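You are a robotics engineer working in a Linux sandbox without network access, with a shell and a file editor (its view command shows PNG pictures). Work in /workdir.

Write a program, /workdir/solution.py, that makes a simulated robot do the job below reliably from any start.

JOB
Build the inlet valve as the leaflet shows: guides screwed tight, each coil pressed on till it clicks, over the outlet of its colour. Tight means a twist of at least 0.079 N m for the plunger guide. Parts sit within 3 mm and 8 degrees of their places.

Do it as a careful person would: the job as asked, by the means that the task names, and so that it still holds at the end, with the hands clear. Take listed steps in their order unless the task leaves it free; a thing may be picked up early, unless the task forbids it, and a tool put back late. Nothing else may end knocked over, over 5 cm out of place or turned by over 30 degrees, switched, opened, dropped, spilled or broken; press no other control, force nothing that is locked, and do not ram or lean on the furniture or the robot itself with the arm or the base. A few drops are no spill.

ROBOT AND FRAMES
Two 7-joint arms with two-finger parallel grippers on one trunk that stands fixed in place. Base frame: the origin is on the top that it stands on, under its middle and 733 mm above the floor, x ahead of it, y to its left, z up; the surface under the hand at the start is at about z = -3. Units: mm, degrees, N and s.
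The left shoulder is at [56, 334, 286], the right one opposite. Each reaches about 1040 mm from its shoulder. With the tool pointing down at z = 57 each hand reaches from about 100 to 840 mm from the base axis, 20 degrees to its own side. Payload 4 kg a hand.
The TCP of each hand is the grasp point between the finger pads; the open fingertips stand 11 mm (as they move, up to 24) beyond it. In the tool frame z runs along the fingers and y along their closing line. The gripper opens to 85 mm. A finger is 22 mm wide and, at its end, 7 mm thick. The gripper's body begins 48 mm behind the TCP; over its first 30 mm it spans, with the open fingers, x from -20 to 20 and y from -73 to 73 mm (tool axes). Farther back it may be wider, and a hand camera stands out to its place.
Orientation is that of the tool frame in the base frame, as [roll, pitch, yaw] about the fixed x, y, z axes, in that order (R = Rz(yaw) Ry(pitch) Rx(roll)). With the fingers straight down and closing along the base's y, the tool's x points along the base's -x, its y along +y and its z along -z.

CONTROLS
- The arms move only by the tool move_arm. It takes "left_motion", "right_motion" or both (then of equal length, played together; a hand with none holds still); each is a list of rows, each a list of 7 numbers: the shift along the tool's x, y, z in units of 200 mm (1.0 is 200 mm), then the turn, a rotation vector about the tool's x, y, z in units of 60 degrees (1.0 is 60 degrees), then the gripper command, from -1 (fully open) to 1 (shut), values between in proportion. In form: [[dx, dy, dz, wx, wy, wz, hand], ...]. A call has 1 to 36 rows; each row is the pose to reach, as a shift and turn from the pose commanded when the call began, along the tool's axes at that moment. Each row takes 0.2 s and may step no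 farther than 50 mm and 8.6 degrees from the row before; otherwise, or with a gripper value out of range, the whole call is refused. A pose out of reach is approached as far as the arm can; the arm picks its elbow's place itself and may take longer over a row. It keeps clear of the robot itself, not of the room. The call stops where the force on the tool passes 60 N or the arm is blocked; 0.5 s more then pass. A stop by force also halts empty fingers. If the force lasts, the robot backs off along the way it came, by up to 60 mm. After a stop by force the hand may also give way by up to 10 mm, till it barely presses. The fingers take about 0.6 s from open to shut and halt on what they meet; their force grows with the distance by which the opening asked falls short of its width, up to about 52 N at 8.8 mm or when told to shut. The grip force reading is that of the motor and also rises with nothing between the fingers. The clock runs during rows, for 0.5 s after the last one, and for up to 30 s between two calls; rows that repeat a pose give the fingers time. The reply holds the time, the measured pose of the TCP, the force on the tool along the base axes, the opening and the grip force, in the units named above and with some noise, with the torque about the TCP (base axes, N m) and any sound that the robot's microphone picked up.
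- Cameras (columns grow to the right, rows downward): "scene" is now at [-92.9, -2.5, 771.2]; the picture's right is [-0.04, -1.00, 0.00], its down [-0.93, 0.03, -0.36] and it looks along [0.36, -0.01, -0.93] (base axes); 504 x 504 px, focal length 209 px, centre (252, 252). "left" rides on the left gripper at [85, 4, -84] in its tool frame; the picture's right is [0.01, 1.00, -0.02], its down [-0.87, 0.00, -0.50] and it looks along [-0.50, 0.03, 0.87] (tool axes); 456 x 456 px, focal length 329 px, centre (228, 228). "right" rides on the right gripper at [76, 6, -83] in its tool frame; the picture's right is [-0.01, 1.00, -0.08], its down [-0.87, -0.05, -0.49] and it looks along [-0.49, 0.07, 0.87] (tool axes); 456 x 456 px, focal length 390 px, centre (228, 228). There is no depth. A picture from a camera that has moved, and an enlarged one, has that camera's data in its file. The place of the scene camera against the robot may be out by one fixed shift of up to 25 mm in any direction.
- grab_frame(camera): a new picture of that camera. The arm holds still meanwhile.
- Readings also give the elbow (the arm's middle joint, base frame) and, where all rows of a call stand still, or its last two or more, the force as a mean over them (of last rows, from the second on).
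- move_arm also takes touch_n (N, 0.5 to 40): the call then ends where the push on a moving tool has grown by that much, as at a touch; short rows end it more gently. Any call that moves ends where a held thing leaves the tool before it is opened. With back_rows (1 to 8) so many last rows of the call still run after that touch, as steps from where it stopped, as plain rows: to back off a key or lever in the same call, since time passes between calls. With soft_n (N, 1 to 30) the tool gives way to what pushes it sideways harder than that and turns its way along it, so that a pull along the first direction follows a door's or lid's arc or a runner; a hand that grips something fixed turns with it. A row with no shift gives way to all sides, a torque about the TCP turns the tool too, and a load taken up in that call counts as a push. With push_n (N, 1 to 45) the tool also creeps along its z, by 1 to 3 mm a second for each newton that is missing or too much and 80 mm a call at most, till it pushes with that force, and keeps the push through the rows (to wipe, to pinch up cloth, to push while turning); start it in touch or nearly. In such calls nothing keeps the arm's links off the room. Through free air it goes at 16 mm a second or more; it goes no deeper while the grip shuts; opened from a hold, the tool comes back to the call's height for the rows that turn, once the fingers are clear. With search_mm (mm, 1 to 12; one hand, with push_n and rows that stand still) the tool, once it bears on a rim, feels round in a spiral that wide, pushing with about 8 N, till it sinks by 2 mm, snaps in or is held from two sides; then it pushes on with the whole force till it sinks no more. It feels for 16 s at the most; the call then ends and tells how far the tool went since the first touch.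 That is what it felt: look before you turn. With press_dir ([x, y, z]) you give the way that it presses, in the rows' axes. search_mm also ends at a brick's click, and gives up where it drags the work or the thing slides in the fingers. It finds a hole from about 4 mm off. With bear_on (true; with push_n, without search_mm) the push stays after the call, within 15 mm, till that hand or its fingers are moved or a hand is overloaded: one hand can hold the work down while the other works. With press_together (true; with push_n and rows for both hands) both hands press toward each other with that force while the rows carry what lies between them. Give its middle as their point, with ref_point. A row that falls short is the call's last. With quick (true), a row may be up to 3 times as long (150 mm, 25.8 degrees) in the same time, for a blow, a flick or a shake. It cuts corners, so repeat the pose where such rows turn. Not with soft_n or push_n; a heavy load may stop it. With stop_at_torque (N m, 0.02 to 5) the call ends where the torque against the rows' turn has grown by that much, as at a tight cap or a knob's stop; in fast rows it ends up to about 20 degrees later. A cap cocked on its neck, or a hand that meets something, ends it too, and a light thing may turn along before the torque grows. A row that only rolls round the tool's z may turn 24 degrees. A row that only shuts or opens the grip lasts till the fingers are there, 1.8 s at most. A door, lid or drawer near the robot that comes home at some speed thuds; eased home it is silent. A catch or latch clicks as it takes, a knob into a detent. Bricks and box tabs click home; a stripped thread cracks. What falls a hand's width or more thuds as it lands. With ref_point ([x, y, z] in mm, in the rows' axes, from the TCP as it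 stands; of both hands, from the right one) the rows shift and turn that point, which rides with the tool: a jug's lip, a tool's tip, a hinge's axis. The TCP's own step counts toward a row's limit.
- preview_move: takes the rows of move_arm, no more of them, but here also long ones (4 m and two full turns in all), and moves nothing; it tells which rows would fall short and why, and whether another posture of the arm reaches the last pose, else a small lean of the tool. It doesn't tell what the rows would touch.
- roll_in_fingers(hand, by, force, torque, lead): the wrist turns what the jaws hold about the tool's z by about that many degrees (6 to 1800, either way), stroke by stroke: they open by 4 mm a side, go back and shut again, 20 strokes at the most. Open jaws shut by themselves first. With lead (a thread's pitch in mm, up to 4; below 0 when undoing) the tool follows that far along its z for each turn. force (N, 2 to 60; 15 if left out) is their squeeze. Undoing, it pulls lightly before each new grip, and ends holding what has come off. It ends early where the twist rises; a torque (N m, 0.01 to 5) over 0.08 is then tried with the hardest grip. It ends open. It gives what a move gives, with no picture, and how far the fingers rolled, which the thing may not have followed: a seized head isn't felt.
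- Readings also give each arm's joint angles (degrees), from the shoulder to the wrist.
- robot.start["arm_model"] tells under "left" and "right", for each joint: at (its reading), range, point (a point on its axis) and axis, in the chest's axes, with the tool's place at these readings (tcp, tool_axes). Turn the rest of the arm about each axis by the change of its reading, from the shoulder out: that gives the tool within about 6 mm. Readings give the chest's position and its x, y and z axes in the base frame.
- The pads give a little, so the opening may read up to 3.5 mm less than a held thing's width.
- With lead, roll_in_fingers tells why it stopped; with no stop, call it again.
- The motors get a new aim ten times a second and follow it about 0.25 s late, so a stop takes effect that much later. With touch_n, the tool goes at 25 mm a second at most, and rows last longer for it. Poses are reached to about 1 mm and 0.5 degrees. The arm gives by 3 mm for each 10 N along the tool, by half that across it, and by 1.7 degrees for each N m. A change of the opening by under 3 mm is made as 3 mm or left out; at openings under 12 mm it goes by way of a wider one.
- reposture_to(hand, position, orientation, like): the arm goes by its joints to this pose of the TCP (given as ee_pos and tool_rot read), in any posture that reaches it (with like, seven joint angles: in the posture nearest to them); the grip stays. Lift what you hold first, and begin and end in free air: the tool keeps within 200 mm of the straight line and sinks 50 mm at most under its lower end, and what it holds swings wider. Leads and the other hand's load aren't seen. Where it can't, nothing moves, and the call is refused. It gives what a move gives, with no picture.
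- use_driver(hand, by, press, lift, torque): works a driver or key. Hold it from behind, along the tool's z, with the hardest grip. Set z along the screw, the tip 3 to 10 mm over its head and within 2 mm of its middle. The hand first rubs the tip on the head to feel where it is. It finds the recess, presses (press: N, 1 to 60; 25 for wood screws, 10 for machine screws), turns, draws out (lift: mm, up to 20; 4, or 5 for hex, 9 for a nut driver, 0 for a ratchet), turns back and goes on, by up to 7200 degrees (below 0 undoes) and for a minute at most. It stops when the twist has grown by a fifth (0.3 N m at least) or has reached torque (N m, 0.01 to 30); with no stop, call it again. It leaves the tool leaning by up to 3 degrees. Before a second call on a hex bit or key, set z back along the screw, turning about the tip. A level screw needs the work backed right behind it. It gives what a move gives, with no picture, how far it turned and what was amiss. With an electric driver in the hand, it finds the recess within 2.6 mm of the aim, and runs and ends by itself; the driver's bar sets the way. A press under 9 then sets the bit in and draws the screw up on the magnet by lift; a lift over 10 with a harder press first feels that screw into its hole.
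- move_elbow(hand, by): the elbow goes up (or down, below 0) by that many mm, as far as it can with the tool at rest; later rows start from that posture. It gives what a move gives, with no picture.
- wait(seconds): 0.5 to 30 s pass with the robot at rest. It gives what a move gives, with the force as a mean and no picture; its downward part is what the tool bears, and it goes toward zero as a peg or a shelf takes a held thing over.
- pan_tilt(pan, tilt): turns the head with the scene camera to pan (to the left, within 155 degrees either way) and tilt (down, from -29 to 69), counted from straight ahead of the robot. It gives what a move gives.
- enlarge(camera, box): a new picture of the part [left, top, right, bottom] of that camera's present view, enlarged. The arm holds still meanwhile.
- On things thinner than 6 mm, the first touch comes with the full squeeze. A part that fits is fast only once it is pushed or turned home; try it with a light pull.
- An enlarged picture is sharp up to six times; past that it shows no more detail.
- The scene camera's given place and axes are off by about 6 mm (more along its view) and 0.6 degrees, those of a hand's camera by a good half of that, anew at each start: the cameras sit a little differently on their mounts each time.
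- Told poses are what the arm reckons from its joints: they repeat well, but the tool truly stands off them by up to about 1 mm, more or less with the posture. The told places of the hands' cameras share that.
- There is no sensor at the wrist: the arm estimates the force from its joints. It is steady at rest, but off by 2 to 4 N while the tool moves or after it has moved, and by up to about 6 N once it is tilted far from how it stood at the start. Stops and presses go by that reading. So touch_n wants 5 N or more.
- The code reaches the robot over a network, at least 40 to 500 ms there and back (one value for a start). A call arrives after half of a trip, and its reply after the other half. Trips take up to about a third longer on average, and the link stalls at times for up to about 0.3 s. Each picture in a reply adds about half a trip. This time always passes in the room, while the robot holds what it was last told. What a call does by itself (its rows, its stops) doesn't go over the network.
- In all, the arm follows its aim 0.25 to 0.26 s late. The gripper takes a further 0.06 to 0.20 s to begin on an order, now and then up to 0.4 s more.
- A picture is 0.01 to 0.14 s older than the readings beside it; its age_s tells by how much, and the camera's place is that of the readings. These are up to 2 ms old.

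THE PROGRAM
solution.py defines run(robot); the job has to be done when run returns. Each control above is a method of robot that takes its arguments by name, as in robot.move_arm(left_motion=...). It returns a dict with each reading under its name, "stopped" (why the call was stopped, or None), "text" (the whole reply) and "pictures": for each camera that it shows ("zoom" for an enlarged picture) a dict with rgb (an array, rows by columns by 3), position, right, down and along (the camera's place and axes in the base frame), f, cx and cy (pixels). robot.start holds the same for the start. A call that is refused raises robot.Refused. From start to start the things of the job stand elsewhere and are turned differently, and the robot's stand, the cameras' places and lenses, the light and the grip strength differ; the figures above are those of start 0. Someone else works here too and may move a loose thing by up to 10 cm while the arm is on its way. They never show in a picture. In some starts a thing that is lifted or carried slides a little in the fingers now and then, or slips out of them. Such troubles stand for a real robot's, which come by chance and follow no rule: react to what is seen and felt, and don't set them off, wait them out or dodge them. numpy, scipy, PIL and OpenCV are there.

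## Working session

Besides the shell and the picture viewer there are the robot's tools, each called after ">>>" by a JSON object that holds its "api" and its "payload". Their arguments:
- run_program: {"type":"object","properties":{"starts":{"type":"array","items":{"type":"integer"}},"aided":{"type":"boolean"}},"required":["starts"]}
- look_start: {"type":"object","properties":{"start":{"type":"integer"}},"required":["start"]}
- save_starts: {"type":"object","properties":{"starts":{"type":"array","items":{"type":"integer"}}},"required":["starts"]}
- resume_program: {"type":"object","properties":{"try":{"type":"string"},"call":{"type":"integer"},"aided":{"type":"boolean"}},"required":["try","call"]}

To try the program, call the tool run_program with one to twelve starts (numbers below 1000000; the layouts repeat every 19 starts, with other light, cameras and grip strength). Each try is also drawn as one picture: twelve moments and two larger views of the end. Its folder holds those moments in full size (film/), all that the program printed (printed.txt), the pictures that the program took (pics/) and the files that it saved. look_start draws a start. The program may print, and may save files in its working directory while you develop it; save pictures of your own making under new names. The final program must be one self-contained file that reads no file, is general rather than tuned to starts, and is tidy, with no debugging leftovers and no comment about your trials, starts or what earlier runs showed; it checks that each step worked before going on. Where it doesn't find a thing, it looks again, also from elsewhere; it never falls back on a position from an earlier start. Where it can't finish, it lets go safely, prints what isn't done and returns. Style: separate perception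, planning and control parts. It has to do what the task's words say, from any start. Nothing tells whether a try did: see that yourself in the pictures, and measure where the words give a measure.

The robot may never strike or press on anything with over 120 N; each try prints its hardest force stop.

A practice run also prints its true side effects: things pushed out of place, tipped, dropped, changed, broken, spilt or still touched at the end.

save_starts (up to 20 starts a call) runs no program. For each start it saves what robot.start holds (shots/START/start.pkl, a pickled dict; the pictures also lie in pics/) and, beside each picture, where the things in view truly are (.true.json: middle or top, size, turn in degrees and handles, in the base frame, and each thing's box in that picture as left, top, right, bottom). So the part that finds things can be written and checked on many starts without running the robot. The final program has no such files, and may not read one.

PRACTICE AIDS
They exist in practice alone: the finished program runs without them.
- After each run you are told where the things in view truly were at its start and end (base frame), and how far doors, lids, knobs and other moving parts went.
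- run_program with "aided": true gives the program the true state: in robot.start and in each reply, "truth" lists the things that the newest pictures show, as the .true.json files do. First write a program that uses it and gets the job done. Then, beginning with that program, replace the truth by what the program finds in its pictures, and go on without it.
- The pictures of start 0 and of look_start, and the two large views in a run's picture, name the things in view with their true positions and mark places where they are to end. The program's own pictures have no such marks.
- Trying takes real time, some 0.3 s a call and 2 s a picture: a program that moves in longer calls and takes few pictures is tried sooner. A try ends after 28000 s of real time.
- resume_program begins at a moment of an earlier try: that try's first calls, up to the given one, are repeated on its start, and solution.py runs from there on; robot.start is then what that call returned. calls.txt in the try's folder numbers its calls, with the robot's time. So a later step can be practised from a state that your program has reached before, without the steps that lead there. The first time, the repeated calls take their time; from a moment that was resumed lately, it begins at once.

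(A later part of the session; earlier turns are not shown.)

```bash
cd /workdir; cat src/a_head.py src/d_kin.py src/d2_plan.py
```

```text
"""Builds the inlet valve: diaphragms, plungers, guides, coils and the sieve, in the leaflet's order.

Parts of the program: geometry, models, perception, planning, control and the job itself.
Lengths are in mm, angles in degrees, and poses in the robot's base frame unless noted.
"""
from collections import Counter
from contextlib import suppress
from dataclasses import dataclass, field, replace
from functools import cached_property, lru_cache, reduce
from itertools import islice, permutations, product

import cv2
import numpy as np
from scipy import ndimage
from scipy.linalg import eigvalsh
from scipy.optimize import least_squares
from scipy.sparse.csgraph import dijkstra
from scipy.spatial.transform import Rotation

# ======================================================================== geometry

X, Y, Z = np.eye(3)
DOWN = np.diag([-1.0, 1.0, -1.0])
SIDES = ("left", "right")


def norm(v):
    return np.sqrt(np.einsum("...i,...i", v, v))


def unit(v):
    return np.asarray(v, float) / np.maximum(norm(v), 1e-9)[..., None]


def wrap(angle):
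    return (angle + 180.0) % 360.0 - 180.0


def turn(axis, angle):
    """Rotation matrices about a unit axis, one for each angle."""
    a = np.radians(angle)[..., None, None]
    k = np.cross(np.eye(3), axis)
    return np.eye(3) + np.sin(a) * k + (1.0 - np.cos(a)) * (k @ k)


def from_rotvec(vector):
    return Rotation.from_rotvec(vector, degrees=True).as_matrix()


def to_rotvec(matrix):
    return Rotation.from_matrix(matrix).as_rotvec(degrees=True)


def angle_between(a, b):
    return np.degrees(np.arccos(np.clip(np.sum(unit(a) * unit(b), axis=-1), -1.0, 1.0)))


def swing(a, b):
    """The shortest rotation that takes direction a to direction b."""
    axis = np.cross(a, b)
    if norm(axis) < 1e-6:
        axis = np.cross(a, Y if abs(a[1]) < 0.9 else X)
    return turn(unit(axis), angle_between(a, b))


@dataclass
class Pose:
    p: np.ndarray
    R: np.ndarray = field(default_factory=lambda: np.eye(3))

    @staticmethod
    def flat(x, y, z, yaw):
        return Pose(np.array([x, y, z], float), turn(Z, yaw))

    @property
    def axis(self):
        return self.R[:, 2]

    @property
    def yaw(self):
        return float(np.degrees(np.arctan2(self.R[1, 0], self.R[0, 0])))

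    def __matmul__(self, other):
        return Pose(self.p + self.R @ other.p, self.R @ other.R)

    def inverse(self):
        return Pose(-self.R.T @ self.p, self.R.T)

    def to_world(self, points):
        return np.asarray(points, float) @ self.R.T + self.p

    def to_local(self, points):
        return (np.asarray(points, float) - self.p) @ self.R

    def shifted(self, by):
        return Pose(self.p + by, self.R)

    def advanced(self, distance):
        return Pose(self.p + distance * self.axis, self.R)

    def nudged(self, shift, rotvec):
        """Shifted and turned along its own axes."""
        return self @ Pose(np.asarray(shift, float), from_rotvec(rotvec))

    def toward(self, other, share):
        return self.nudged(share * self.to_local(other.p), share * to_rotvec(self.R.T @ other.R))

    def turn_to(self, other):
        return float(norm(to_rotvec(self.R.T @ other.R)))


ORIGIN = Pose(np.zeros(3))


# ======================================================================== planning


class Kinematics:
    """One arm as a chain of seven joints. Works on many postures at a time."""
    RADII = (68.0, 52.0, 46.0)
    LEAST_BEND = 14.0

    def __init__(self, start, side):
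        model = start["arm_model"][side]
        chest = Pose(np.array(start["chest position"], float), np.array(start["chest axes"], float).T)
        self.low, self.high = np.array(model["range"], float).T
        self.low[3] = max(self.low[3], self.LEAST_BEND)
        self.at = np.array(model["at"], float)
        self.points = chest.to_world(model["point"])
        self.axes = unit(np.array(model["axis"]) @ chest.R.T)
        self.rest = Pose(chest.to_world(model["tcp"]), Rotation.from_matrix(
            chest.R @ np.array(model["tool_axes"], float).T).as_matrix())
        points, axes, tcp, tool = (a[0] for a in self.forward(np.zeros((1, 7))))
        self.base = points[0] * [1, 1, 0]
        self.shoulder = np.array([*points[0, :2], points[1, 2]])
        self.upper, self.fore = points[3, 2] - points[1, 2], points[5, 2] - points[3, 2]
        self.hand = tcp[2] - points[5, 2]
        self.signs = np.sign([axes[i, 1 if i % 2 else 2] for i in range(7)])
        self.upright_tool = tool
        self.pedestal = Model(Box(self.base - (58, 56, 10), self.base + (56, 56, 8)), Rod(self.base, self.shoulder, 52.0),
                              Box(self.base + (-55, 0, 0), self.base + (-15, 70 * np.sign(self.base[1]), 50)))

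    def forward(self, q):
        """Joint points, joint axes, TCP and tool axes for postures q (n by 7)."""
        R, t = np.tile(np.eye(3), (len(q), 1, 1)), np.zeros((len(q), 3))
        points, axes = [], []
        for i in range(7):
            points.append(R @ self.points[i] + t)
            axes.append(R @ self.axes[i])
            R = R @ turn(self.axes[i], q[:, i] - self.at[i])
            t = points[-1] - R @ self.points[i]
        return np.stack(points, 1), np.stack(axes, 1), R @ self.rest.p + t, R @ self.rest.R

    def tool(self, q):
        _, _, p, R = self.forward(np.asarray(q, float)[None])
        return Pose(p[0], R[0])

    def bulk(self, q):
        """The arm's base and links at a posture, as a model in the base frame."""
        points, _, tcp, tool = (a[0] for a in self.forward(np.asarray(q, float)[None]))
        ends = self.shoulder, points[3], points[5], tcp - 150.0 * tool[:, 2]
        return Model(*self.pedestal.shapes, *[Rod(a, b, r) for a, b, r in zip(ends, ends[1:], self.RADII)])

    def follow(self, q, p, R, steps=4):
        """The postures nearest to q that put the tool at (p, R), and whether each does."""
        q = np.array(q, float)
        for step in range(steps + 1):
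            points, axes, tcp, tool = self.forward(q)
            miss = np.hstack([(p - tcp) / 300.0, np.radians(to_rotvec(R @ tool.transpose(0, 2, 1)))])
            if step == steps:
                return q, norm(miss) < 0.003
            J = np.concatenate([np.cross(axes, tcp[:, None] - points) / 300.0, axes], 2)
            dq = J @ np.linalg.solve(J.transpose(0, 2, 1) @ J + 1e-4 * np.eye(6), miss[..., None])
            q += np.clip(np.degrees(dq[..., 0]), -20.0, 20.0)

    def solve(self, p, R, swivel):
        """Postures for tool poses (p, R), with the elbow swivelled from its highest place."""
        reach = p - self.hand * R[:, :, 2] - self.shoulder
        length, along = norm(reach)[:, None], unit(reach)
        foot = np.minimum((self.upper ** 2 - self.fore ** 2 + length ** 2) / (2 * length), self.upper - 1.0)
        up = unit(Z - along * along[:, 2:])
        a = np.radians(swivel)[:, None]
        elbow = foot * along + np.sqrt(self.upper ** 2 - foot ** 2) * (np.cos(a) * up + np.sin(a) * np.cross(along, up))
        upper, fore = unit(elbow), unit(reach - elbow)
        hinge = unit(np.cross(upper, fore))
        frames = [np.stack([np.cross(hinge, link), hinge, link], 2) for link in (upper, fore)]
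        wrist = frames[1].transpose(0, 2, 1) @ R @ self.upright_tool.T
        leans_back = np.sum(upper[:, :2] * along[:, :2], axis=1) < 0
        angles = np.column_stack([self._zyz(frames[0], leans_back), angle_between(upper, fore), self._zyz(wrist)])
        q, reached = self.follow(wrap(angles * self.signs), p, R)
        return wrap(q), reached

    def hanging(self, heading, radius, height):
        """The plain posture with the tool pointing down, at a heading and a distance from the arm's base."""
        R = turn(Z, heading)
        q, _ = self.solve((self.base + R @ (radius, 0.0, height))[None], (R @ DOWN)[None], [0.0])
        return np.append(q[0, :6], 140.0)

    @staticmethod
    def _zyz(M, flip=False):
        s = np.where(flip, -1.0, 1.0)
        return np.degrees(np.column_stack([np.arctan2(s * M[:, 1, 2], s * M[:, 0, 2]),
                                           s * np.arccos(np.clip(M[:, 2, 2], -1, 1)),
                                           np.arctan2(s * M[:, 2, 1], -s * M[:, 2, 0])]))

    def margin(self, q):
        """Degrees left to the nearest joint limit."""
        return np.minimum(q - self.low, self.high - q).min(axis=-1)



WIDE_OPEN = 85.0
STAND_OFF = 110.0


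@dataclass(eq=False)
class Option:
    """A pose for the tool, reached in a straight line from a waiting pose `back` from it."""
    tool: Pose
    cost: float = 0.0
    back: np.ndarray = field(default_factory=lambda: np.zeros(3))
    closed: float = WIDE_OPEN
    opening: float = WIDE_OPEN

    @property
    def waiting(self):
        return self.tool.shifted(self.back)


@dataclass(eq=False)
class Plan:
    """An option with the arm that takes it and that arm's posture at the waiting pose."""
    arm: object
    option: Option
    joints: np.ndarray
    cost: float


def pinches(tips, R, width, cost):
    """Options that bring the fingertips to a point, with more or less room beside the part."""
    for spare, dearer in ((14.0, 0.0), (6.0, 0.7)):
        yield Option(Pose(tips - fingertip(width) * R[:, 2], R), cost + dearer, -STAND_OFF * R[:, 2], width, width + spare)


def end_grasps(kind, pose, by_foot=False, leans=(0, 15, -15, 30, -30, 45, -45)):
    """Grasps along a part's axis: over its top, or over its foot."""
    spins = [side + off for side in (0, 180) for off in (0, 15, -15, 30, -30)] if kind.terminals else range(0, 360, 15)
    width, height = (kind.width_between(0, kind.waist), kind.waist - 4) if by_foot else (kind.width, kind.hold + 4)
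    shallower = -kind.waist / 3 if by_foot else (kind.length - kind.hold) / 3
    for spin, lean, shallow, aside in product(spins, leans, (0, 1), (0.0, 3.5, -3.5, 6.5, -6.5)):
        R = turn(Z, spin) @ turn(Y, lean) @ (np.eye(3) if by_foot else DOWN)
        cost = (abs(lean) + 30 * (abs(lean) > 15)) / 7.0 + 1.5 * shallow + (aside / 4.0) ** 2
        cost += abs(wrap(2.0 * spin)) / 40.0 * bool(kind.terminals)
        tips = (height + shallow * shallower) * Z + R @ (aside, 0.0, 4.0)
        yield from pinches(pose.to_world(tips), pose.R @ R, width, cost)


def side_grasps(kind, pose):
    """Grasps across a lying part. Those near its foot leave its top free for the other hand."""
    across = unit(np.cross(pose.axis, Z))
    frame = np.column_stack([pose.axis, across, np.cross(pose.axis, across)])
    for (higher, dearer), roll, pitch, half_turn, depth in product(
            ((0.0, 0.0), (0.2, 2.0), (0.5, 8.0), (1.0, 9.0)), (0, 10, -10, 20, -20, 32, -32),
            (0, 13, -13, 26, -26, 40, -40), (0, 180), (0.65, 0.45, 0.3)):
        height = kind.waist - 11.0 + higher * (kind.length - kind.waist)
        width = kind.width_between(height - 11.0, height + 11.0)
        R = frame @ turn(X, roll) @ turn(Y, pitch) @ turn(Z, half_turn)
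        cost = dearer + angle_between(R[:, 2], -Z) / 20.0 + abs(pitch) / 15.0 + 5.0 * (0.65 - depth)
        yield from pinches(pose.advanced(height).p + depth * width / 2 * R[:, 2], R, width, cost)


def lengthwise_grasps(kind, pose):
    """Grasps by the two ends of a lying part, which serve only to move it to an easier place."""
    along = unit(pose.axis * (1, 1, 0))
    low = (pose.to_world(kind.model.corners) @ Z).min()
    middle = kind.middle(pose) * (1, 1, 0) + low * Z
    for lean, y in product((0, 15, -15, 30, -30, 42, -42), (along, -along)):
        R = np.column_stack([np.cross(y, -Z), y, -Z]) @ turn(Y, lean)
        tips = middle + (2.5 + 11.0 * abs(R[2, 0])) * Z + 3.0 * R[:, 2] * (1, 1, 0)
        yield from pinches(tips, R, kind.length + 1.0, 9.0 + abs(lean) / 10.0)


def grasps(part):
    if part.tilt == 0 or part.tilt > 135:
        return end_grasps(part.kind, part.pose, by_foot=part.tilt > 0)
    return [*side_grasps(part.kind, part.pose), *lengthwise_grasps(part.kind, part.pose)]


def placings(held, targets, rise):
    """Options that lower a held part onto each of the poses `targets`."""
    return [Option(target @ held.grip.inverse(), 0.0, rise * Z, held.width, held.width + 8.0) for target in targets]


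def presentations(held, side):
    """Options that hold a part out in free air with its top toward the other hand, on the `side` (sign of y)."""
    for x, y, heading, rise in product((260, 330, 400, 470), (-90, 0, 90), (0, 30, -30, 60, -60), (0, 20, 40, 60)):
        axis = turn(Z, 90.0 * side + heading) @ turn(Y, -rise) @ X
        R = swing(held.grip.axis, axis)
        aside = [v - axis * (v @ axis) for v in (R[:, 2], -Z)]
        if norm(aside[0]) > 0.2:
            R = turn(axis, np.degrees(np.arctan2(np.cross(*aside) @ axis, np.dot(*aside)))) @ R
        cost = (angle_between(R[:, 2], -Z) ** 2 + (90.0 - rise) ** 2 + heading ** 2) / 1000.0 + np.hypot(x - 380, y) / 100.0
        yield Option(Pose(np.array([x, y, 170.0]) - R @ held.grip.p, R), cost, -70.0 * R[:, 2], held.width, held.width + 8.0)


def viewpoints(point, distance, things, unlike=()):
    """Options from which a hand's camera has a clear sight of a point, and another one than some earlier views."""
    for yaw, lean in product(range(0, 360, 20), (0, 15, -15, -30, -45)):
        R = turn(Z, yaw) @ turn(Y, lean) @ DOWN
        eye = point - R @ turn(Y, -22.0) @ (distance * Z)
        if all(angle_between(eye - point, view.camera.p - point) > 30.0 for view in unlike) and not any(
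                model.hides(at.to_local([point + 8.0 * Z]), at.to_local(eye))[0] for model, at in things):
            yield Option(Pose(eye - R @ (80.0, 5.0, -84.0), R), abs(lean) / 25.0)


@lru_cache
def hand_points(closed, opening):
    """Points all over the hand for a range of openings, and the room that each needs around it."""
    boxes = list(enumerate(hand_model(opening).shapes)) + list(enumerate(hand_model(closed).shapes))[:2]
    grain = [(4.5, 0.0)] * 2 + [(7.0, 0.0)] * 2 + [(13.0, 3.0)] * 2 + [(17.0, 7.0)] * 7
    points = [box.surface(grain[i][0]) for i, box in boxes]
    return np.vstack(points), np.concatenate([np.full(len(p), grain[i][1]) for p, (i, _) in zip(points, boxes)])


class Planner:
    """Chooses among options and finds ways between postures that keep clear of everything."""
    SWIVELS = np.array([0.0, 25.0, -25.0, 50.0, -50.0, 80.0, -80.0])
    TRAVEL_HEIGHT, FAR = 230.0, 40.0

    def __init__(self, scene, arms):
        self.scene, self.arms = scene, arms
        self.failed = []

    def other(self, arm):
        return self.arms[arm is self.arms[0]]

    def gaps(self, points, room, things):
        """The least gap between each set of points and the things, after the room that the points need."""
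        room = np.broadcast_to(room, points.shape[:-1])
        gaps = np.where(points[..., 2] - room > self.scene.table + 0.5, self.FAR, 0.0)
        extent = Box(points.reshape(-1, 3).min(axis=0), points.reshape(-1, 3).max(axis=0))
        for model, pose in things:
            if extent.distance(pose.to_world(model.middle)) < model.radius + room.max() + self.FAR:
                local = pose.to_local(points)
                near = model.bounds.distance(local) - room < self.FAR
                if near.any():
                    gaps[near] = np.minimum(gaps[near], model.distance(local[near]) - room[near])
        return gaps.min(axis=-1)

    def link_gaps(self, arm, q, things):
        points, _, tcp, tool = arm.chain.forward(q)
        ends = (arm.chain.shoulder + points[:, 3]) / 2, points[:, 3], points[:, 5], tcp - 175.0 * tool[..., 2]
        line = np.concatenate([np.linspace(a, b, 7, axis=1) for a, b in zip(ends, ends[1:])], axis=1)
        return self.gaps(line, np.repeat(arm.chain.RADII, 7), things)

    def is_clear(self, arm, q, least):
        """Whether the whole arm, with what it holds, keeps a gap in all of these postures."""
        things = self.scene.things() + self.other(arm).bulk() + [(arm.chain.pedestal, ORIGIN)]
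        points, room = hand_points(*[round(arm.opening)] * 2)
        points, room = points[::3], room[::3]
        if arm.held:
            load = arm.held.grip.to_world(arm.held.part.kind.model.bounds.corners)
            points, room = np.vstack([points, load]), np.append(room, np.zeros(len(load)))
        _, _, tcp, tool = arm.chain.forward(q)
        hand = tcp[:, None] + points @ tool.transpose(0, 2, 1)
        return min(self.gaps(hand, room, things).min(), self.link_gaps(arm, q, things).min(),
                   hand[..., 2].min() - self.scene.table - 30.0) >= least

    def plans(self, options, arms, but=None, beside=None, least=1.0):
        """Yields workable plans, the better ones first and those that may brush a loose part last.

        `but` is the part to be gripped, and `beside` the other arm's bulk where that arm is not parked.
        """
        options, ready = sorted(options, key=lambda option: option.cost), []
        things = self.scene.fixtures() + (beside or []) + [(arm.chain.pedestal, ORIGIN) for arm in self.arms]
        for first in range(0, len(options), 48):
            batch = options[first:first + 48]
            free = [(option, min(gap, self._hand_gap(option, self.scene.parts(but))))
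                    for option in batch if (gap := self._hand_gap(option, things)) >= least]
            for arm in arms:
                parked = [] if beside else self.other(arm).bulk(self.other(arm).parking)
                usable = [(option, gap) for option, gap in free if self._hand_gap(option, parked) >= 5.0]
                ready += self._postures(arm, *zip(*usable), things + parked) if usable else []
            ready.sort(key=lambda plan: plan.cost)
            while ready and (first + 48 >= len(options) or ready[0].cost < batch[-1].cost + 2.5):
                yield ready.pop(0)

    def best(self, options, arms, **details):
        return next(self.plans(options, arms, **details), None)

    def _hand_gap(self, option, things):
        points, room = hand_points(round(option.closed), round(option.opening))
        shares = np.array([0.0, 0.15, 0.5, 1.0][:4 if option.back.any() else 1])
        swept = option.tool.to_world(points) + shares[:, None, None] * option.back
        return self.gaps(swept, room, things).min()

    def _postures(self, arm, options, gaps, things):
        """For each option that the arm can take, the plan with its best posture."""
        index, swivel = (a.ravel() for a in np.meshgrid(range(len(options)), self.SWIVELS))
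        p, R, back = (np.array(a)[index] for a in zip(*((o.tool.p, o.tool.R, o.back) for o in options)))
        q, works = arm.chain.solve(p, R, swivel)
        margin, room = np.inf, np.inf
        for share in (0.0, 0.5, 1.0):
            q, reached = arm.chain.follow(q, p + share * back, R)
            works, margin = works & reached, np.minimum(margin, arm.chain.margin(q))
            room = np.minimum(room, self.link_gaps(arm, q, things))
        cost = np.array([option.cost + self._failures(arm, option) + 0.6 * max(6.0 - gap, 0.0) + 15.0 * (gap < 1.0)
                         for option, gap in zip(options, gaps)])
        cost = (cost[index] + (swivel / 40.0) ** 2 + np.maximum(20.0 - margin, 0.0) / 8.0 + (self.FAR - room) / 15.0
                + np.abs(q - arm.joints).max(axis=1) / 150.0)
        best = {index[i]: i for i in np.argsort(-cost) if works[i] and margin[i] > 4.0 and room[i] > 8.0}
        return [Plan(arm, options[k], q[i], cost[i]) for k, i in best.items()]

    def _failures(self, arm, option):
        return sum(4.0 for plan in self.failed if plan.arm is arm
                   and norm(plan.option.tool.p - option.tool.p) < 15.0 and plan.option.tool.turn_to(option.tool) < 20.0)

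    def trace(self, arm, q, start, goal):
        """The postures on a straight line of the tool, for as long as the arm can follow it."""
        postures = [q]
        for share in np.linspace(0, 1, 2 + int(max(norm(goal.p - start.p) / 25.0, start.turn_to(goal) / 8.0)))[1:]:
            pose = start.toward(goal, share)
            q, reached = arm.chain.follow(postures[-1][None], pose.p, pose.R, 3)
            if not reached[0] or arm.chain.margin(q)[0] < 3.0:
                break
            postures.append(q[0])
        return np.array(postures)

    def arrival(self, plan):
        return self.trace(plan.arm, plan.joints, plan.option.waiting, plan.option.tool)[-1]

    def can_go_straight(self, plan):
        arm, goal = plan.arm, plan.option.waiting
        postures = self.trace(arm, arm.joints, arm.tool, goal)
        end = arm.chain.tool(postures[-1])
        return (norm(end.p - goal.p) < 2.0 and end.turn_to(goal) < 1.0
                and np.abs(postures[-1] - plan.joints).max() < 45.0 and self.is_clear(arm, postures[1:], 5.0))

    def raised(self, arm, q):
        """The posture after lifting the tool as far toward the travelling height as it will go."""
        tool, ends = arm.chain.tool(q), [q]
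        rise = self.TRAVEL_HEIGHT - tool.p[2]
        for aside in [ORIGIN.p, *(0.7 * circle(8))] if rise > 5.0 else []:
            postures = self.trace(arm, q, tool, tool.shifted(rise * (Z + aside)))
            if len(postures) > 1 and self.is_clear(arm, postures[1:], 3.0):
                ends.append(postures[-1])
                if arm.chain.tool(ends[-1]).p[2] > self.TRAVEL_HEIGHT - 30.0 and self.is_clear(arm, postures[-1:], 15.0):
                    return ends[-1]
        return max(ends, key=lambda end: arm.chain.tool(end).p[2])

    def route(self, arm, goal):
        """Postures through which the arm can go by its joints to the goal, or None."""
        nodes = np.array([arm.joints, goal, *self._hubs(arm, goal)])
        cost = np.abs(nodes[:, None] - nodes).max(axis=2) + 15.0
        is_free = lru_cache(None)(lambda a, b: self._can_swing(arm, nodes[a], nodes[b]))
        while True:
            _, before = dijkstra(cost, indices=0, return_predecessors=True)
            if before[1] < 0:
                return None
            path = [1]
            while path[0]:
                path.insert(0, before[path[0]])
            swings = list(zip(path, path[1:]))
            blocked = next((ends for ends in reversed(swings) if not is_free(*ends)), None)
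            if not blocked:
                return [q for a, b in swings for q in self._legs(arm, nodes[a], nodes[b])]
            cost[blocked] = cost[blocked[::-1]] = np.inf

    def _hubs(self, arm, goal):
        """High postures around the arm's base, with the hand rolled as it is at either end of the way."""
        for heading, (radius, height) in product(range(-150, 151, 30), ((210, 400), (400, 380))):
            q = arm.chain.hanging(heading, radius, height)
            for roll in {arm.joints[6], goal[6]}:
                if self.is_clear(arm, np.append(q[:6], roll)[None], 20.0):
                    yield np.append(q[:6], roll)

    def _can_swing(self, arm, a, b):
        postures = np.linspace(a, b, 3 + int(np.abs(b - a).max() / 4.0))
        edge = 1 + len(postures) // 6
        return self.is_clear(arm, postures, 3.0) and self.is_clear(arm, postures[edge:-edge], 12.0)

    def _legs(self, arm, a, b):
        """A swing cut into legs on which the tool stays near the straight line."""
        tcp = arm.chain.forward(np.linspace(a, b, 9))[2]
        if Rod(tcp[0], tcp[-1] + 0.1).distance(tcp).max() < 120.0 and tcp[:, 2].min() > tcp[::8, 2].min() - 30.0:
            return [b]
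        return self._legs(arm, a, (a + b) / 2) + self._legs(arm, (a + b) / 2, b)
```

```bash
cd /workdir; cat src/e_ctrl.py src/b2_kit.py; cat dev/lg.sh
```

```text
# ======================================================================== control


class Setback(Exception):
    """Something went wrong that may be tried again."""


class Refusal(Setback):
    """A move cannot be made; no harm is done."""


class Missing(Setback):
    """A part was not found anywhere."""


class Link:
    """The line to the robot, with its latest readings and the number of clicks that it has heard."""

    def __init__(self, robot):
        self.robot, self.readings, self.clicks = robot, dict(robot.start), 0

    def call(self, control, **arguments):
        try:
            reply = getattr(self.robot, control)(**arguments)
        except self.robot.Refused as refusal:
            raise Refusal(f"{control} was refused: {refusal}") from None
        self.readings.update(reply)
        self.clicks += any(word in str(reply.get("heard")) for word in ("snap", "click"))
        return reply

    def picture(self, camera, box=None):
        if box is None:
            return self.call("grab_frame", camera=camera)["pictures"][camera]
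        return self.call("enlarge", camera=camera, box=[int(edge) for edge in box])["pictures"]["zoom"]

    def table_picture(self):
        """The scene camera's view of the table, put together from enlarged tiles."""
        whole = View.of(self.picture("scene"))
        corners = whole.project([(x, y, 0.0) for x in (-170, 720) for y in (-540, 540)])
        low, high, side = corners.min(axis=0), corners.max(axis=0), round(whole.size[0] * whole.f / 1100.0)
        counts = np.minimum(np.ceil((high - low) / side - 0.2).astype(int), whole.size // side)
        left, top = np.clip(np.rint((low + high - counts * side) / 2), 0, whole.size - counts * side)
        tiles = [[self.picture("scene", np.array([left, top] * 2) + side * np.array([i, j, i + 1, j + 1]))
                  for i in range(counts[0])] for j in range(counts[1])]
        return dict(tiles[0][0], rgb=np.vstack([np.hstack([tile["rgb"] for tile in row]) for row in tiles]))


@dataclass
class Held:
    """A part between the fingers: its pose in the tool frame and its width there."""
    part: Part
    grip: Pose
    width: float


class Arm:
    """One arm with its hand and its camera."""

    def __init__(self, link, side):
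        self.link, self.side, self.chain = link, side, Kinematics(link.readings, side)
        self.bias, self.camera_error = np.zeros(3), ORIGIN
        self.asked, self.held = WIDE_OPEN, None
        self.way_out, self.lost_at = None, None
        self.lens = View.of(link.picture(side))
        self.mount = self.tool.inverse() @ self.lens.told
        self.parking = self.chain.hanging(105.0 * np.sign(self.chain.base[1]), 290.0, 400.0)

    def _reading(self, name):
        return np.array(self.link.readings[f"{self.side}_{name}"], float)

    @property
    def tool(self):
        return Pose(self._reading("ee_pos") + self.bias,
                    Rotation.from_euler("xyz", self._reading("tool_rot"), degrees=True).as_matrix())

    @property
    def joints(self):
        return self._reading("joint angles")

    @property
    def opening(self):
        return float(self._reading("opening"))

    @property
    def load(self):
        """The pose of the held part."""
        return self.tool @ self.held.grip

    @property
    def squash(self):
        """The share of its width that a soft part has lost between the fingers."""
        return max(0.0, 1.0 - (self.opening + 0.3) / self.held.width) if self.held.part.kind is DIAPHRAGM else 0.0

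    @property
    def is_parked(self):
        return np.abs(self.joints - self.parking)[:4].max() < 15.0

    def bulk(self, q=None):
        tool = self.tool if q is None else self.chain.tool(q)
        return [(self.chain.bulk(self.joints if q is None else q), ORIGIN), (hand_model(round(self.opening)), tool)]

    def is_holding(self):
        return self.held is not None and self.opening > self.asked + 0.8

    def _row(self, pose):
        tool = self.tool
        return [*(tool.to_local(pose.p) / 200.0).tolist(), *(to_rotvec(tool.R.T @ pose.R) / 60.0).tolist(),
                1.0 - 2.0 * self.asked / WIDE_OPEN]

    def _play(self, poses, **options):
        return self._act("move_arm", **{f"{self.side}_motion": [self._row(pose) for pose in poses]}, **options)

    def _act(self, control, **arguments):
        """Carries out a move, makes sure that the load is still there, and tells why the move stopped early."""
        stopped = self.link.call(control, **arguments)["stopped"]
        if self.held and not self.is_holding():
            name, self.lost_at, self.held = self.held.part.kind.name, self.load.p, None
            raise Setback(f"the {name} slipped out of the fingers")
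        return stopped

    def _line(self, goal, step):
        start = self.tool
        count = np.ceil(max(norm(goal.p - start.p) / step, start.turn_to(goal) / 8.0))
        return [start.toward(goal, share) for share in np.linspace(0, 1, int(np.clip(count, 1, 36)) + 1)[1:]]

    def move(self, goal, step=45.0):
        """Moves the tool in a straight line through free air."""
        for _ in range(3):
            stopped = self._play(self._line(goal, step))
            if stopped or norm(self.tool.p - goal.p) < 4.0:
                break
        if stopped or norm(self.tool.p - goal.p) > 8.0:
            raise Setback(f"the {self.side} hand fell short: {stopped or 'out of reach'}")

    def feel(self, goal, force=7.0, step=1.0):
        """Moves the tool slowly toward a pose, and tells whether it touched something on the way."""
        return self._play(self._line(goal, step), touch_n=force) is not None

    def press(self, force, **options):
        """Presses straight down."""
        self._play([self.tool] * 5, push_n=force, press_dir=(self.tool.R.T @ -Z).tolist(), **options)

    def lean_on(self, depth):
        """Aims so far below what the hand touches, slowly: the arm's own give then makes the force."""
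        self._play(self._line(self.tool.shifted(-depth * Z), 0.6))

    def set_opening(self, opening):
        self.asked = float(np.clip(opening, 0.0, WIDE_OPEN))
        self._play([self.tool])

    def open_wide(self):
        if self.asked < WIDE_OPEN and not self.held:
            self.set_opening(WIDE_OPEN)

    def take(self, part, width):
        """Shuts the fingers on a part."""
        self.set_opening(width - part.kind.squeeze)
        self.held = Held(part, self.tool.inverse() @ part.pose, width)
        if not self.is_holding() or self.opening > width + 3.0:
            self.let_go()
            raise Setback(f"the grip on the {part.kind.name} failed")

    def let_go(self):
        width, self.held = self.held.width, None
        self.set_opening(max(self.opening, width) + 8.0)

    def reaches(self, *poses):
        return "every row is in reach" in self.link.call(
            "preview_move", **{f"{self.side}_motion": [self._row(pose) for pose in poses]})

    def reposture(self, q, halvings=2):
        """Goes to a posture by the joints, in shorter legs where the robot finds no way for the whole."""
        tool = self.chain.tool(q)
        try:
            stopped = self._act("reposture_to", hand=self.side, position=tool.p.tolist(), like=q.tolist(),
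                                orientation=Rotation.from_matrix(tool.R).as_euler("xyz", degrees=True).tolist())
        except Refusal:
            if not halvings:
                raise
            for leg in ((self.joints + q) / 2, q):
                self.reposture(leg, halvings - 1)
        else:
            if stopped:
                raise Setback(f"the {self.side} arm was stopped: {stopped}")

    def withdraw(self, step=25.0):
        """Backs out to where it waited before it came close to something."""
        if self.way_out and norm(self.way_out.p - self.tool.p) > 3.0:
            self.move(Pose(self.way_out.p, self.tool.R), step)
        self.way_out = None

    def screw(self, by, torque):
        """Turns what stands between the fingers along its thread, and tells whether the twist rose to the torque."""
        reply = self.link.call("roll_in_fingers", hand=self.side, by=by, force=30, torque=torque,
                               lead=THREAD_LEAD if by > 0 else -THREAD_LEAD)
        self.asked = self.opening
        return "rose to the torque" in str(reply["stopped"])

    def look(self, cover=(), point=None, around=0.0):
        """The camera's whole view or, where a point is given, a close-up of so many mm around it."""
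        lens, box = self.lens, None
        if point is not None:
            lens.camera = self.tool @ self.mount @ self.camera_error
            half = min(around * lens.pixels_per_mm(point), lens.size[0] / 2)
            corner = np.floor(np.clip(lens.project(point), half, lens.size - half) - half)
            box = [*corner, *(corner + np.floor(2 * half))]
        view = View.of(self.link.picture(self.side, box))
        if box and view.pixels_per_mm(point) > CLOSE_UP:
            view = view.shrunk(round(view.size[0] * CLOSE_UP / view.pixels_per_mm(point)))
        view.told = view.told.shifted(self.bias)
        view.camera = view.told @ self.camera_error
        view.cover = [(hand_model(round(self.opening - 1.5), False), self.tool), *cover]
        return view


class Driver:
    """Brings the arms to the poses that the planner chose."""

    def __init__(self, planner):
        self.planner = planner

    def go(self, plan):
        """Takes the plan's arm to its waiting pose; the other arm makes way unless it holds a part."""
        arm, option, other = plan.arm, plan.option, self.planner.other(plan.arm)
        if not other.held:
            self.park(other)
        arm.way_out = None
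        try:
            if not (self.planner.can_go_straight(plan) and arm.reaches(option.waiting, option.tool)):
                self._swing(arm, self.planner.raised(arm, plan.joints))
                if not arm.reaches(option.waiting, option.tool):
                    raise Refusal(f"the {arm.side} hand cannot reach its goal")
            arm.move(option.waiting)
        except Setback:
            self.planner.failed.append(plan)
            raise
        arm.way_out = option.waiting

    def go_any(self, plans):
        """Follows the first of some plans whose waiting pose can be reached. Returns that plan, or None."""
        for plan in islice(plans, 8):
            with suppress(Refusal):
                self.go(plan)
                return plan
        return None

    def park(self, arm):
        if not arm.is_parked:
            self._swing(arm, np.append(arm.parking[:6], np.clip(arm.joints[6], -120.0, 120.0)))

    def _swing(self, arm, goal):
        arm.way_out = None
        rise = arm.chain.tool(self.planner.raised(arm, arm.joints)).p - arm.chain.tool(arm.joints).p
        if rise[2] > 5.0:
            arm.move(arm.tool.shifted(rise))
        route = self.planner.route(arm, goal)
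        if route is None:
            raise Refusal(f"there is no free way for the {arm.side} arm")
        for q in route:
            arm.reposture(q)


def tuck_away(arm):
    """Parks an arm before the scene is known: high up, and swinging close to its base."""
    if arm.tool.p[2] < 380.0:
        arm.move(arm.tool.shifted((390.0 - arm.tool.p[2]) * Z))
    for heading in (0.0, 45.0, 90.0):
        arm.reposture(arm.chain.hanging(heading * np.sign(arm.chain.base[1]), 210.0, 400.0))
    arm.reposture(arm.parking)


# ======================================================================== the kit and the robot's bulk

# The valve's frame lies on the table under the middle seat, with x toward the inlet.
SEATS = [np.array([0.0, y, 0.0]) for y in (52.0, 0.0, -52.0)]
SEAT_RIM = 50.8
INLET = np.array([56.0, 0.0, 0.0])
COLLAR = np.array([-22.5, 0.0, 35.0])
BOARD_TOP = 14.2
BOARD = Model(Box((-60, -105, 0), (80, 105, BOARD_TOP)))
MANIFOLD = Model(
    *[Lathe([(0, 38), (14.1, 38), (14.1, 40.1), (11.2, 42.5), (11.1, 50.6), (9.6, SEAT_RIM), (8.7, 49.2), (8.6, 45.8),
             (1.4, 45.8), (0, 45.8)], seat[:2], rims=(2, 4, 6, 8)) for seat in SEATS],
    Lathe([(0, 17), (13.2, 17), (13.2, 57.6), (11.15, 58), (9.9, 56.8), (9.9, 44), (0, 44)], INLET[:2], (2, 3, 4)),
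    Box((-16.6, -71.4, 16.8), (16.4, 71.4, 38.3)), Box((15, -12.8, 16.8), (50, 12.8, 34.2)),
    Box((-9, -90, 17.6), (9, 90, 18.6)),
    *[Box(seat + (-46, -7.8, 19), seat + (-17, 7.8, 35.5), plain=True) for seat in SEATS],
    *[Lathe([(0, 14), (3.25, 14), (3.25, 15.3), (0, 15.3)], (x, y), rims=(2,)) for x in (-50, 70) for y in (-95, 95)])
VALVE = Model(*BOARD.shapes, *MANIFOLD.shapes)

RACK = Model(Box((-13.1, -58, 0), (13.1, 58, 11.3)), Box((-13.1, 57.5, 0), (13.1, 70, 3.6)),
             Box((-13.1, -57.5, 0), (13.1, -70, 3.6)))
RACK_FLOOR = 4.0

# The leaflet's frame lies in the middle of its lower edge, with z up the sheet.
LEAFLET_LEAN = Pose(np.zeros(3), turn(Y, 28.0))
LEAFLET = Model(Box((0, -210, 0), (1, 210, 299)),
                *[Rod((0, y, 7), (0, y, 270)) for y in (-201, -100.5, 0, 100.5, 201)],
                *[Rod((0, -201, z), (0, 201, z)) for z in (7, 139, 270)])
LEAFLET_BULK = Model(Box((-2, -216, -2), (25, 216, 305)), Box((0, -216, -2), (100, 216, 200)))
WALL = Model(Box((215, -1500, 0), (400, 1500, 1500)))


@dataclass(eq=False)
class Kind:
    """A kind of part. Heights count from its foot, as it stands the right way up."""
    name: str
    body: Lathe
    colours: tuple
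    rests: tuple        # the (tilt, spin) in which it can rest on a table
    hold: float         # height of the fingertips when it is gripped by its top
    waist: float        # and how high the fingers reach when it is gripped by its foot
    squeeze: float      # by how much the opening asked falls short of its width
    entry: float        # its foot's height over the table where it first meets the valve
    stop: float         # where a light push ends
    home: float         # and where it finally sits
    terminals: tuple = ()

    def __post_init__(self):
        self.model = Model(self.body, *self.terminals)
        self.length = self.body.top
        self.width = self.width_between(self.hold, self.length)

    def width_between(self, low, high):
        return 2.0 * max(r for r, bottom, top in self.body.drums if bottom < high and top > low)

    def middle(self, pose):
        return pose.advanced(self.length / 2).p

    def resting(self, x, y, level, yaw, tilt=0.0, spin=0.0):
        """Its pose when it rests on a level with its middle over (x, y)."""
        R = turn(Y, tilt) @ turn(Z, spin)
        low = (self.model.corners @ R[2]).min() + 0.04 * self.body.radius * abs(R[0, 2])
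        return Pose.flat(x, y, level, yaw) @ Pose(np.array([-R[0, 2] * self.length / 2, 0.0, -low]), R)


DIAPHRAGM = Kind(
    "diaphragm",
    Lathe([(0, 0), (7.2, 0), (8.07, 1.1), (8.07, 3.4), (5.8, 4.2), (5.8, 13.75), (5.4, 14), (4.3, 14), (3.35, 13.2),
           (3.35, 6), (0, 6)], rims=(2, 3, 4, 5, 7, 8)),
    colours=("plain",), rests=((0, 0), (103, 0), (180, 0)),
    hold=7.5, waist=5.0, squeeze=8.0, entry=SEAT_RIM, stop=46.0, home=46.0)
PLUNGER = Kind(
    "plunger",
    Lathe([(0, 0), (2.1, 0), (3.1, 1.2), (3.1, 24.8), (2.1, 26), (0, 26)]),
    colours=("plain",), rests=((0, 0), (90, 0)),
    hold=15.0, waist=12.0, squeeze=6.2, entry=60.0, stop=52.0, home=52.0)
GUIDE = Kind(
    "guide",
    Lathe([(11.45, 1), (12.6, 0), (14.05, 0.45), (14.3, 1.5), (14.3, 17.3), (13.5, 18.1), (7.25, 18.1), (7.25, 44.5),
           (5.6, 46.1), (0, 46.1), (0, 43), (4, 43), (4, 18), (6.5, 12), (11.4, 12)], rims=(0, 2, 4, 6, 7, 8)),
    colours=("plain",), rests=((0, 0), (103, 0), (90, 0)),
    hold=26.0, waist=18.0, squeeze=10.0, entry=72.0, stop=46.0, home=43.0)
COIL = Kind(
    "coil",
    Lathe([(7.55, 0), (14.4, 0), (15.4, 1), (15.4, 24.9), (14.35, 26), (7.9, 26), (7.55, 25.6)], rims=(0, 2, 3, 4, 6)),
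    colours=("red", "green", "blue"), rests=((0, 0), (90, 68), (90, -68), (90, 180), (172, 180)),
    hold=10.0, waist=10.0, squeeze=10.5, entry=89.1, stop=62.0, home=61.0,
    terminals=(Box((14.5, -8, 9), (20.9, 8, 22)), Box((14.3, 4.1, 22), (20.7, 4.9, 30.3)),
               Box((14.3, -4.1, 22), (20.7, -4.9, 30.3))))
SIEVE = Kind(
    "sieve",
    Lathe([(0, 0), (9.5, 0), (9.5, 11), (12.45, 11), (12.45, 20), (8.35, 20), (8.35, 11), (0, 11)], rims=(1, 3, 4, 5)),
    colours=("orange",), rests=((0, 0), (90, 0), (75, 0), (180, 0)),
    hold=13.0, waist=9.0, squeeze=6.0, entry=58.0, stop=47.0, home=47.0)
KINDS = (DIAPHRAGM, PLUNGER, GUIDE, COIL, SIEVE)
THREAD_LEAD = 1.5
TIGHT = 0.079       # N m

MAST = Model(Lathe([(0, -10), (54, -10), (54, 55), (40, 70), (36, 90), (0, 90)]), Box((-95, -29, 86), (72, 29, 106)),
             Lathe([(0, 86), (34, 86), (34, 114), (0, 114)], (-85, 0)), Rod((-2, 0, 110), (-150, 0, 760), 20.0))


def fingertip(opening):
    """How far the fingertips stand beyond the TCP."""
    return np.sqrt(57.5 ** 2 - (opening / 2 - 5.5) ** 2) - 33.0


@lru_cache
def hand_model(opening, whole=True):
    """The gripper in the tool frame, fingertips first: all of it, or only what its own camera can see."""
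    y, z = opening / 2, fingertip(opening)
    finger = [((-11, y, z - 38), (11, y + 7, z)), ((-7, y + 7, z - 42), (7, y + 14, z - 8)),
              ((-13, y, z - 56), (13, y + 35, z - 40)), ((-10, 30, -97), (10, 76, z - 56))]
    boxes = [Box(np.multiply(low, (1, s, 1)), np.multiply(high, (1, s, 1))) for low, high in finger for s in (1, -1)]
    behind = [Box((-56, -15, -126), (-30, 15, -86)), Box((-38, -38, -175), (38, 38, -100)),
              Box((66, -17, -137), (100, 17, -86)), Box((0, -48, -175), (80, 48, -137))]
    return Model(*boxes, Box((-20, -42, -100), (20, 42, -48)), *(behind if whole else ()))
#!/bin/bash
# lg.sh run from to : compact log between two step patterns
sed -n "/===== $2/,/===== ${3:-zzz}/p" /workdir/runs/$1/log.txt | grep -v -e ' route ' -e ' found ' | sed 's/^\[\([0-9]*\) [^]]*\]/\1/; s/  */ /g; s/-\?0\. /0 /g; s/\[ /[/g; s/ \]/]/g; s/ over the//; s/ outlet//' | cut -c1-${W:-150}
```

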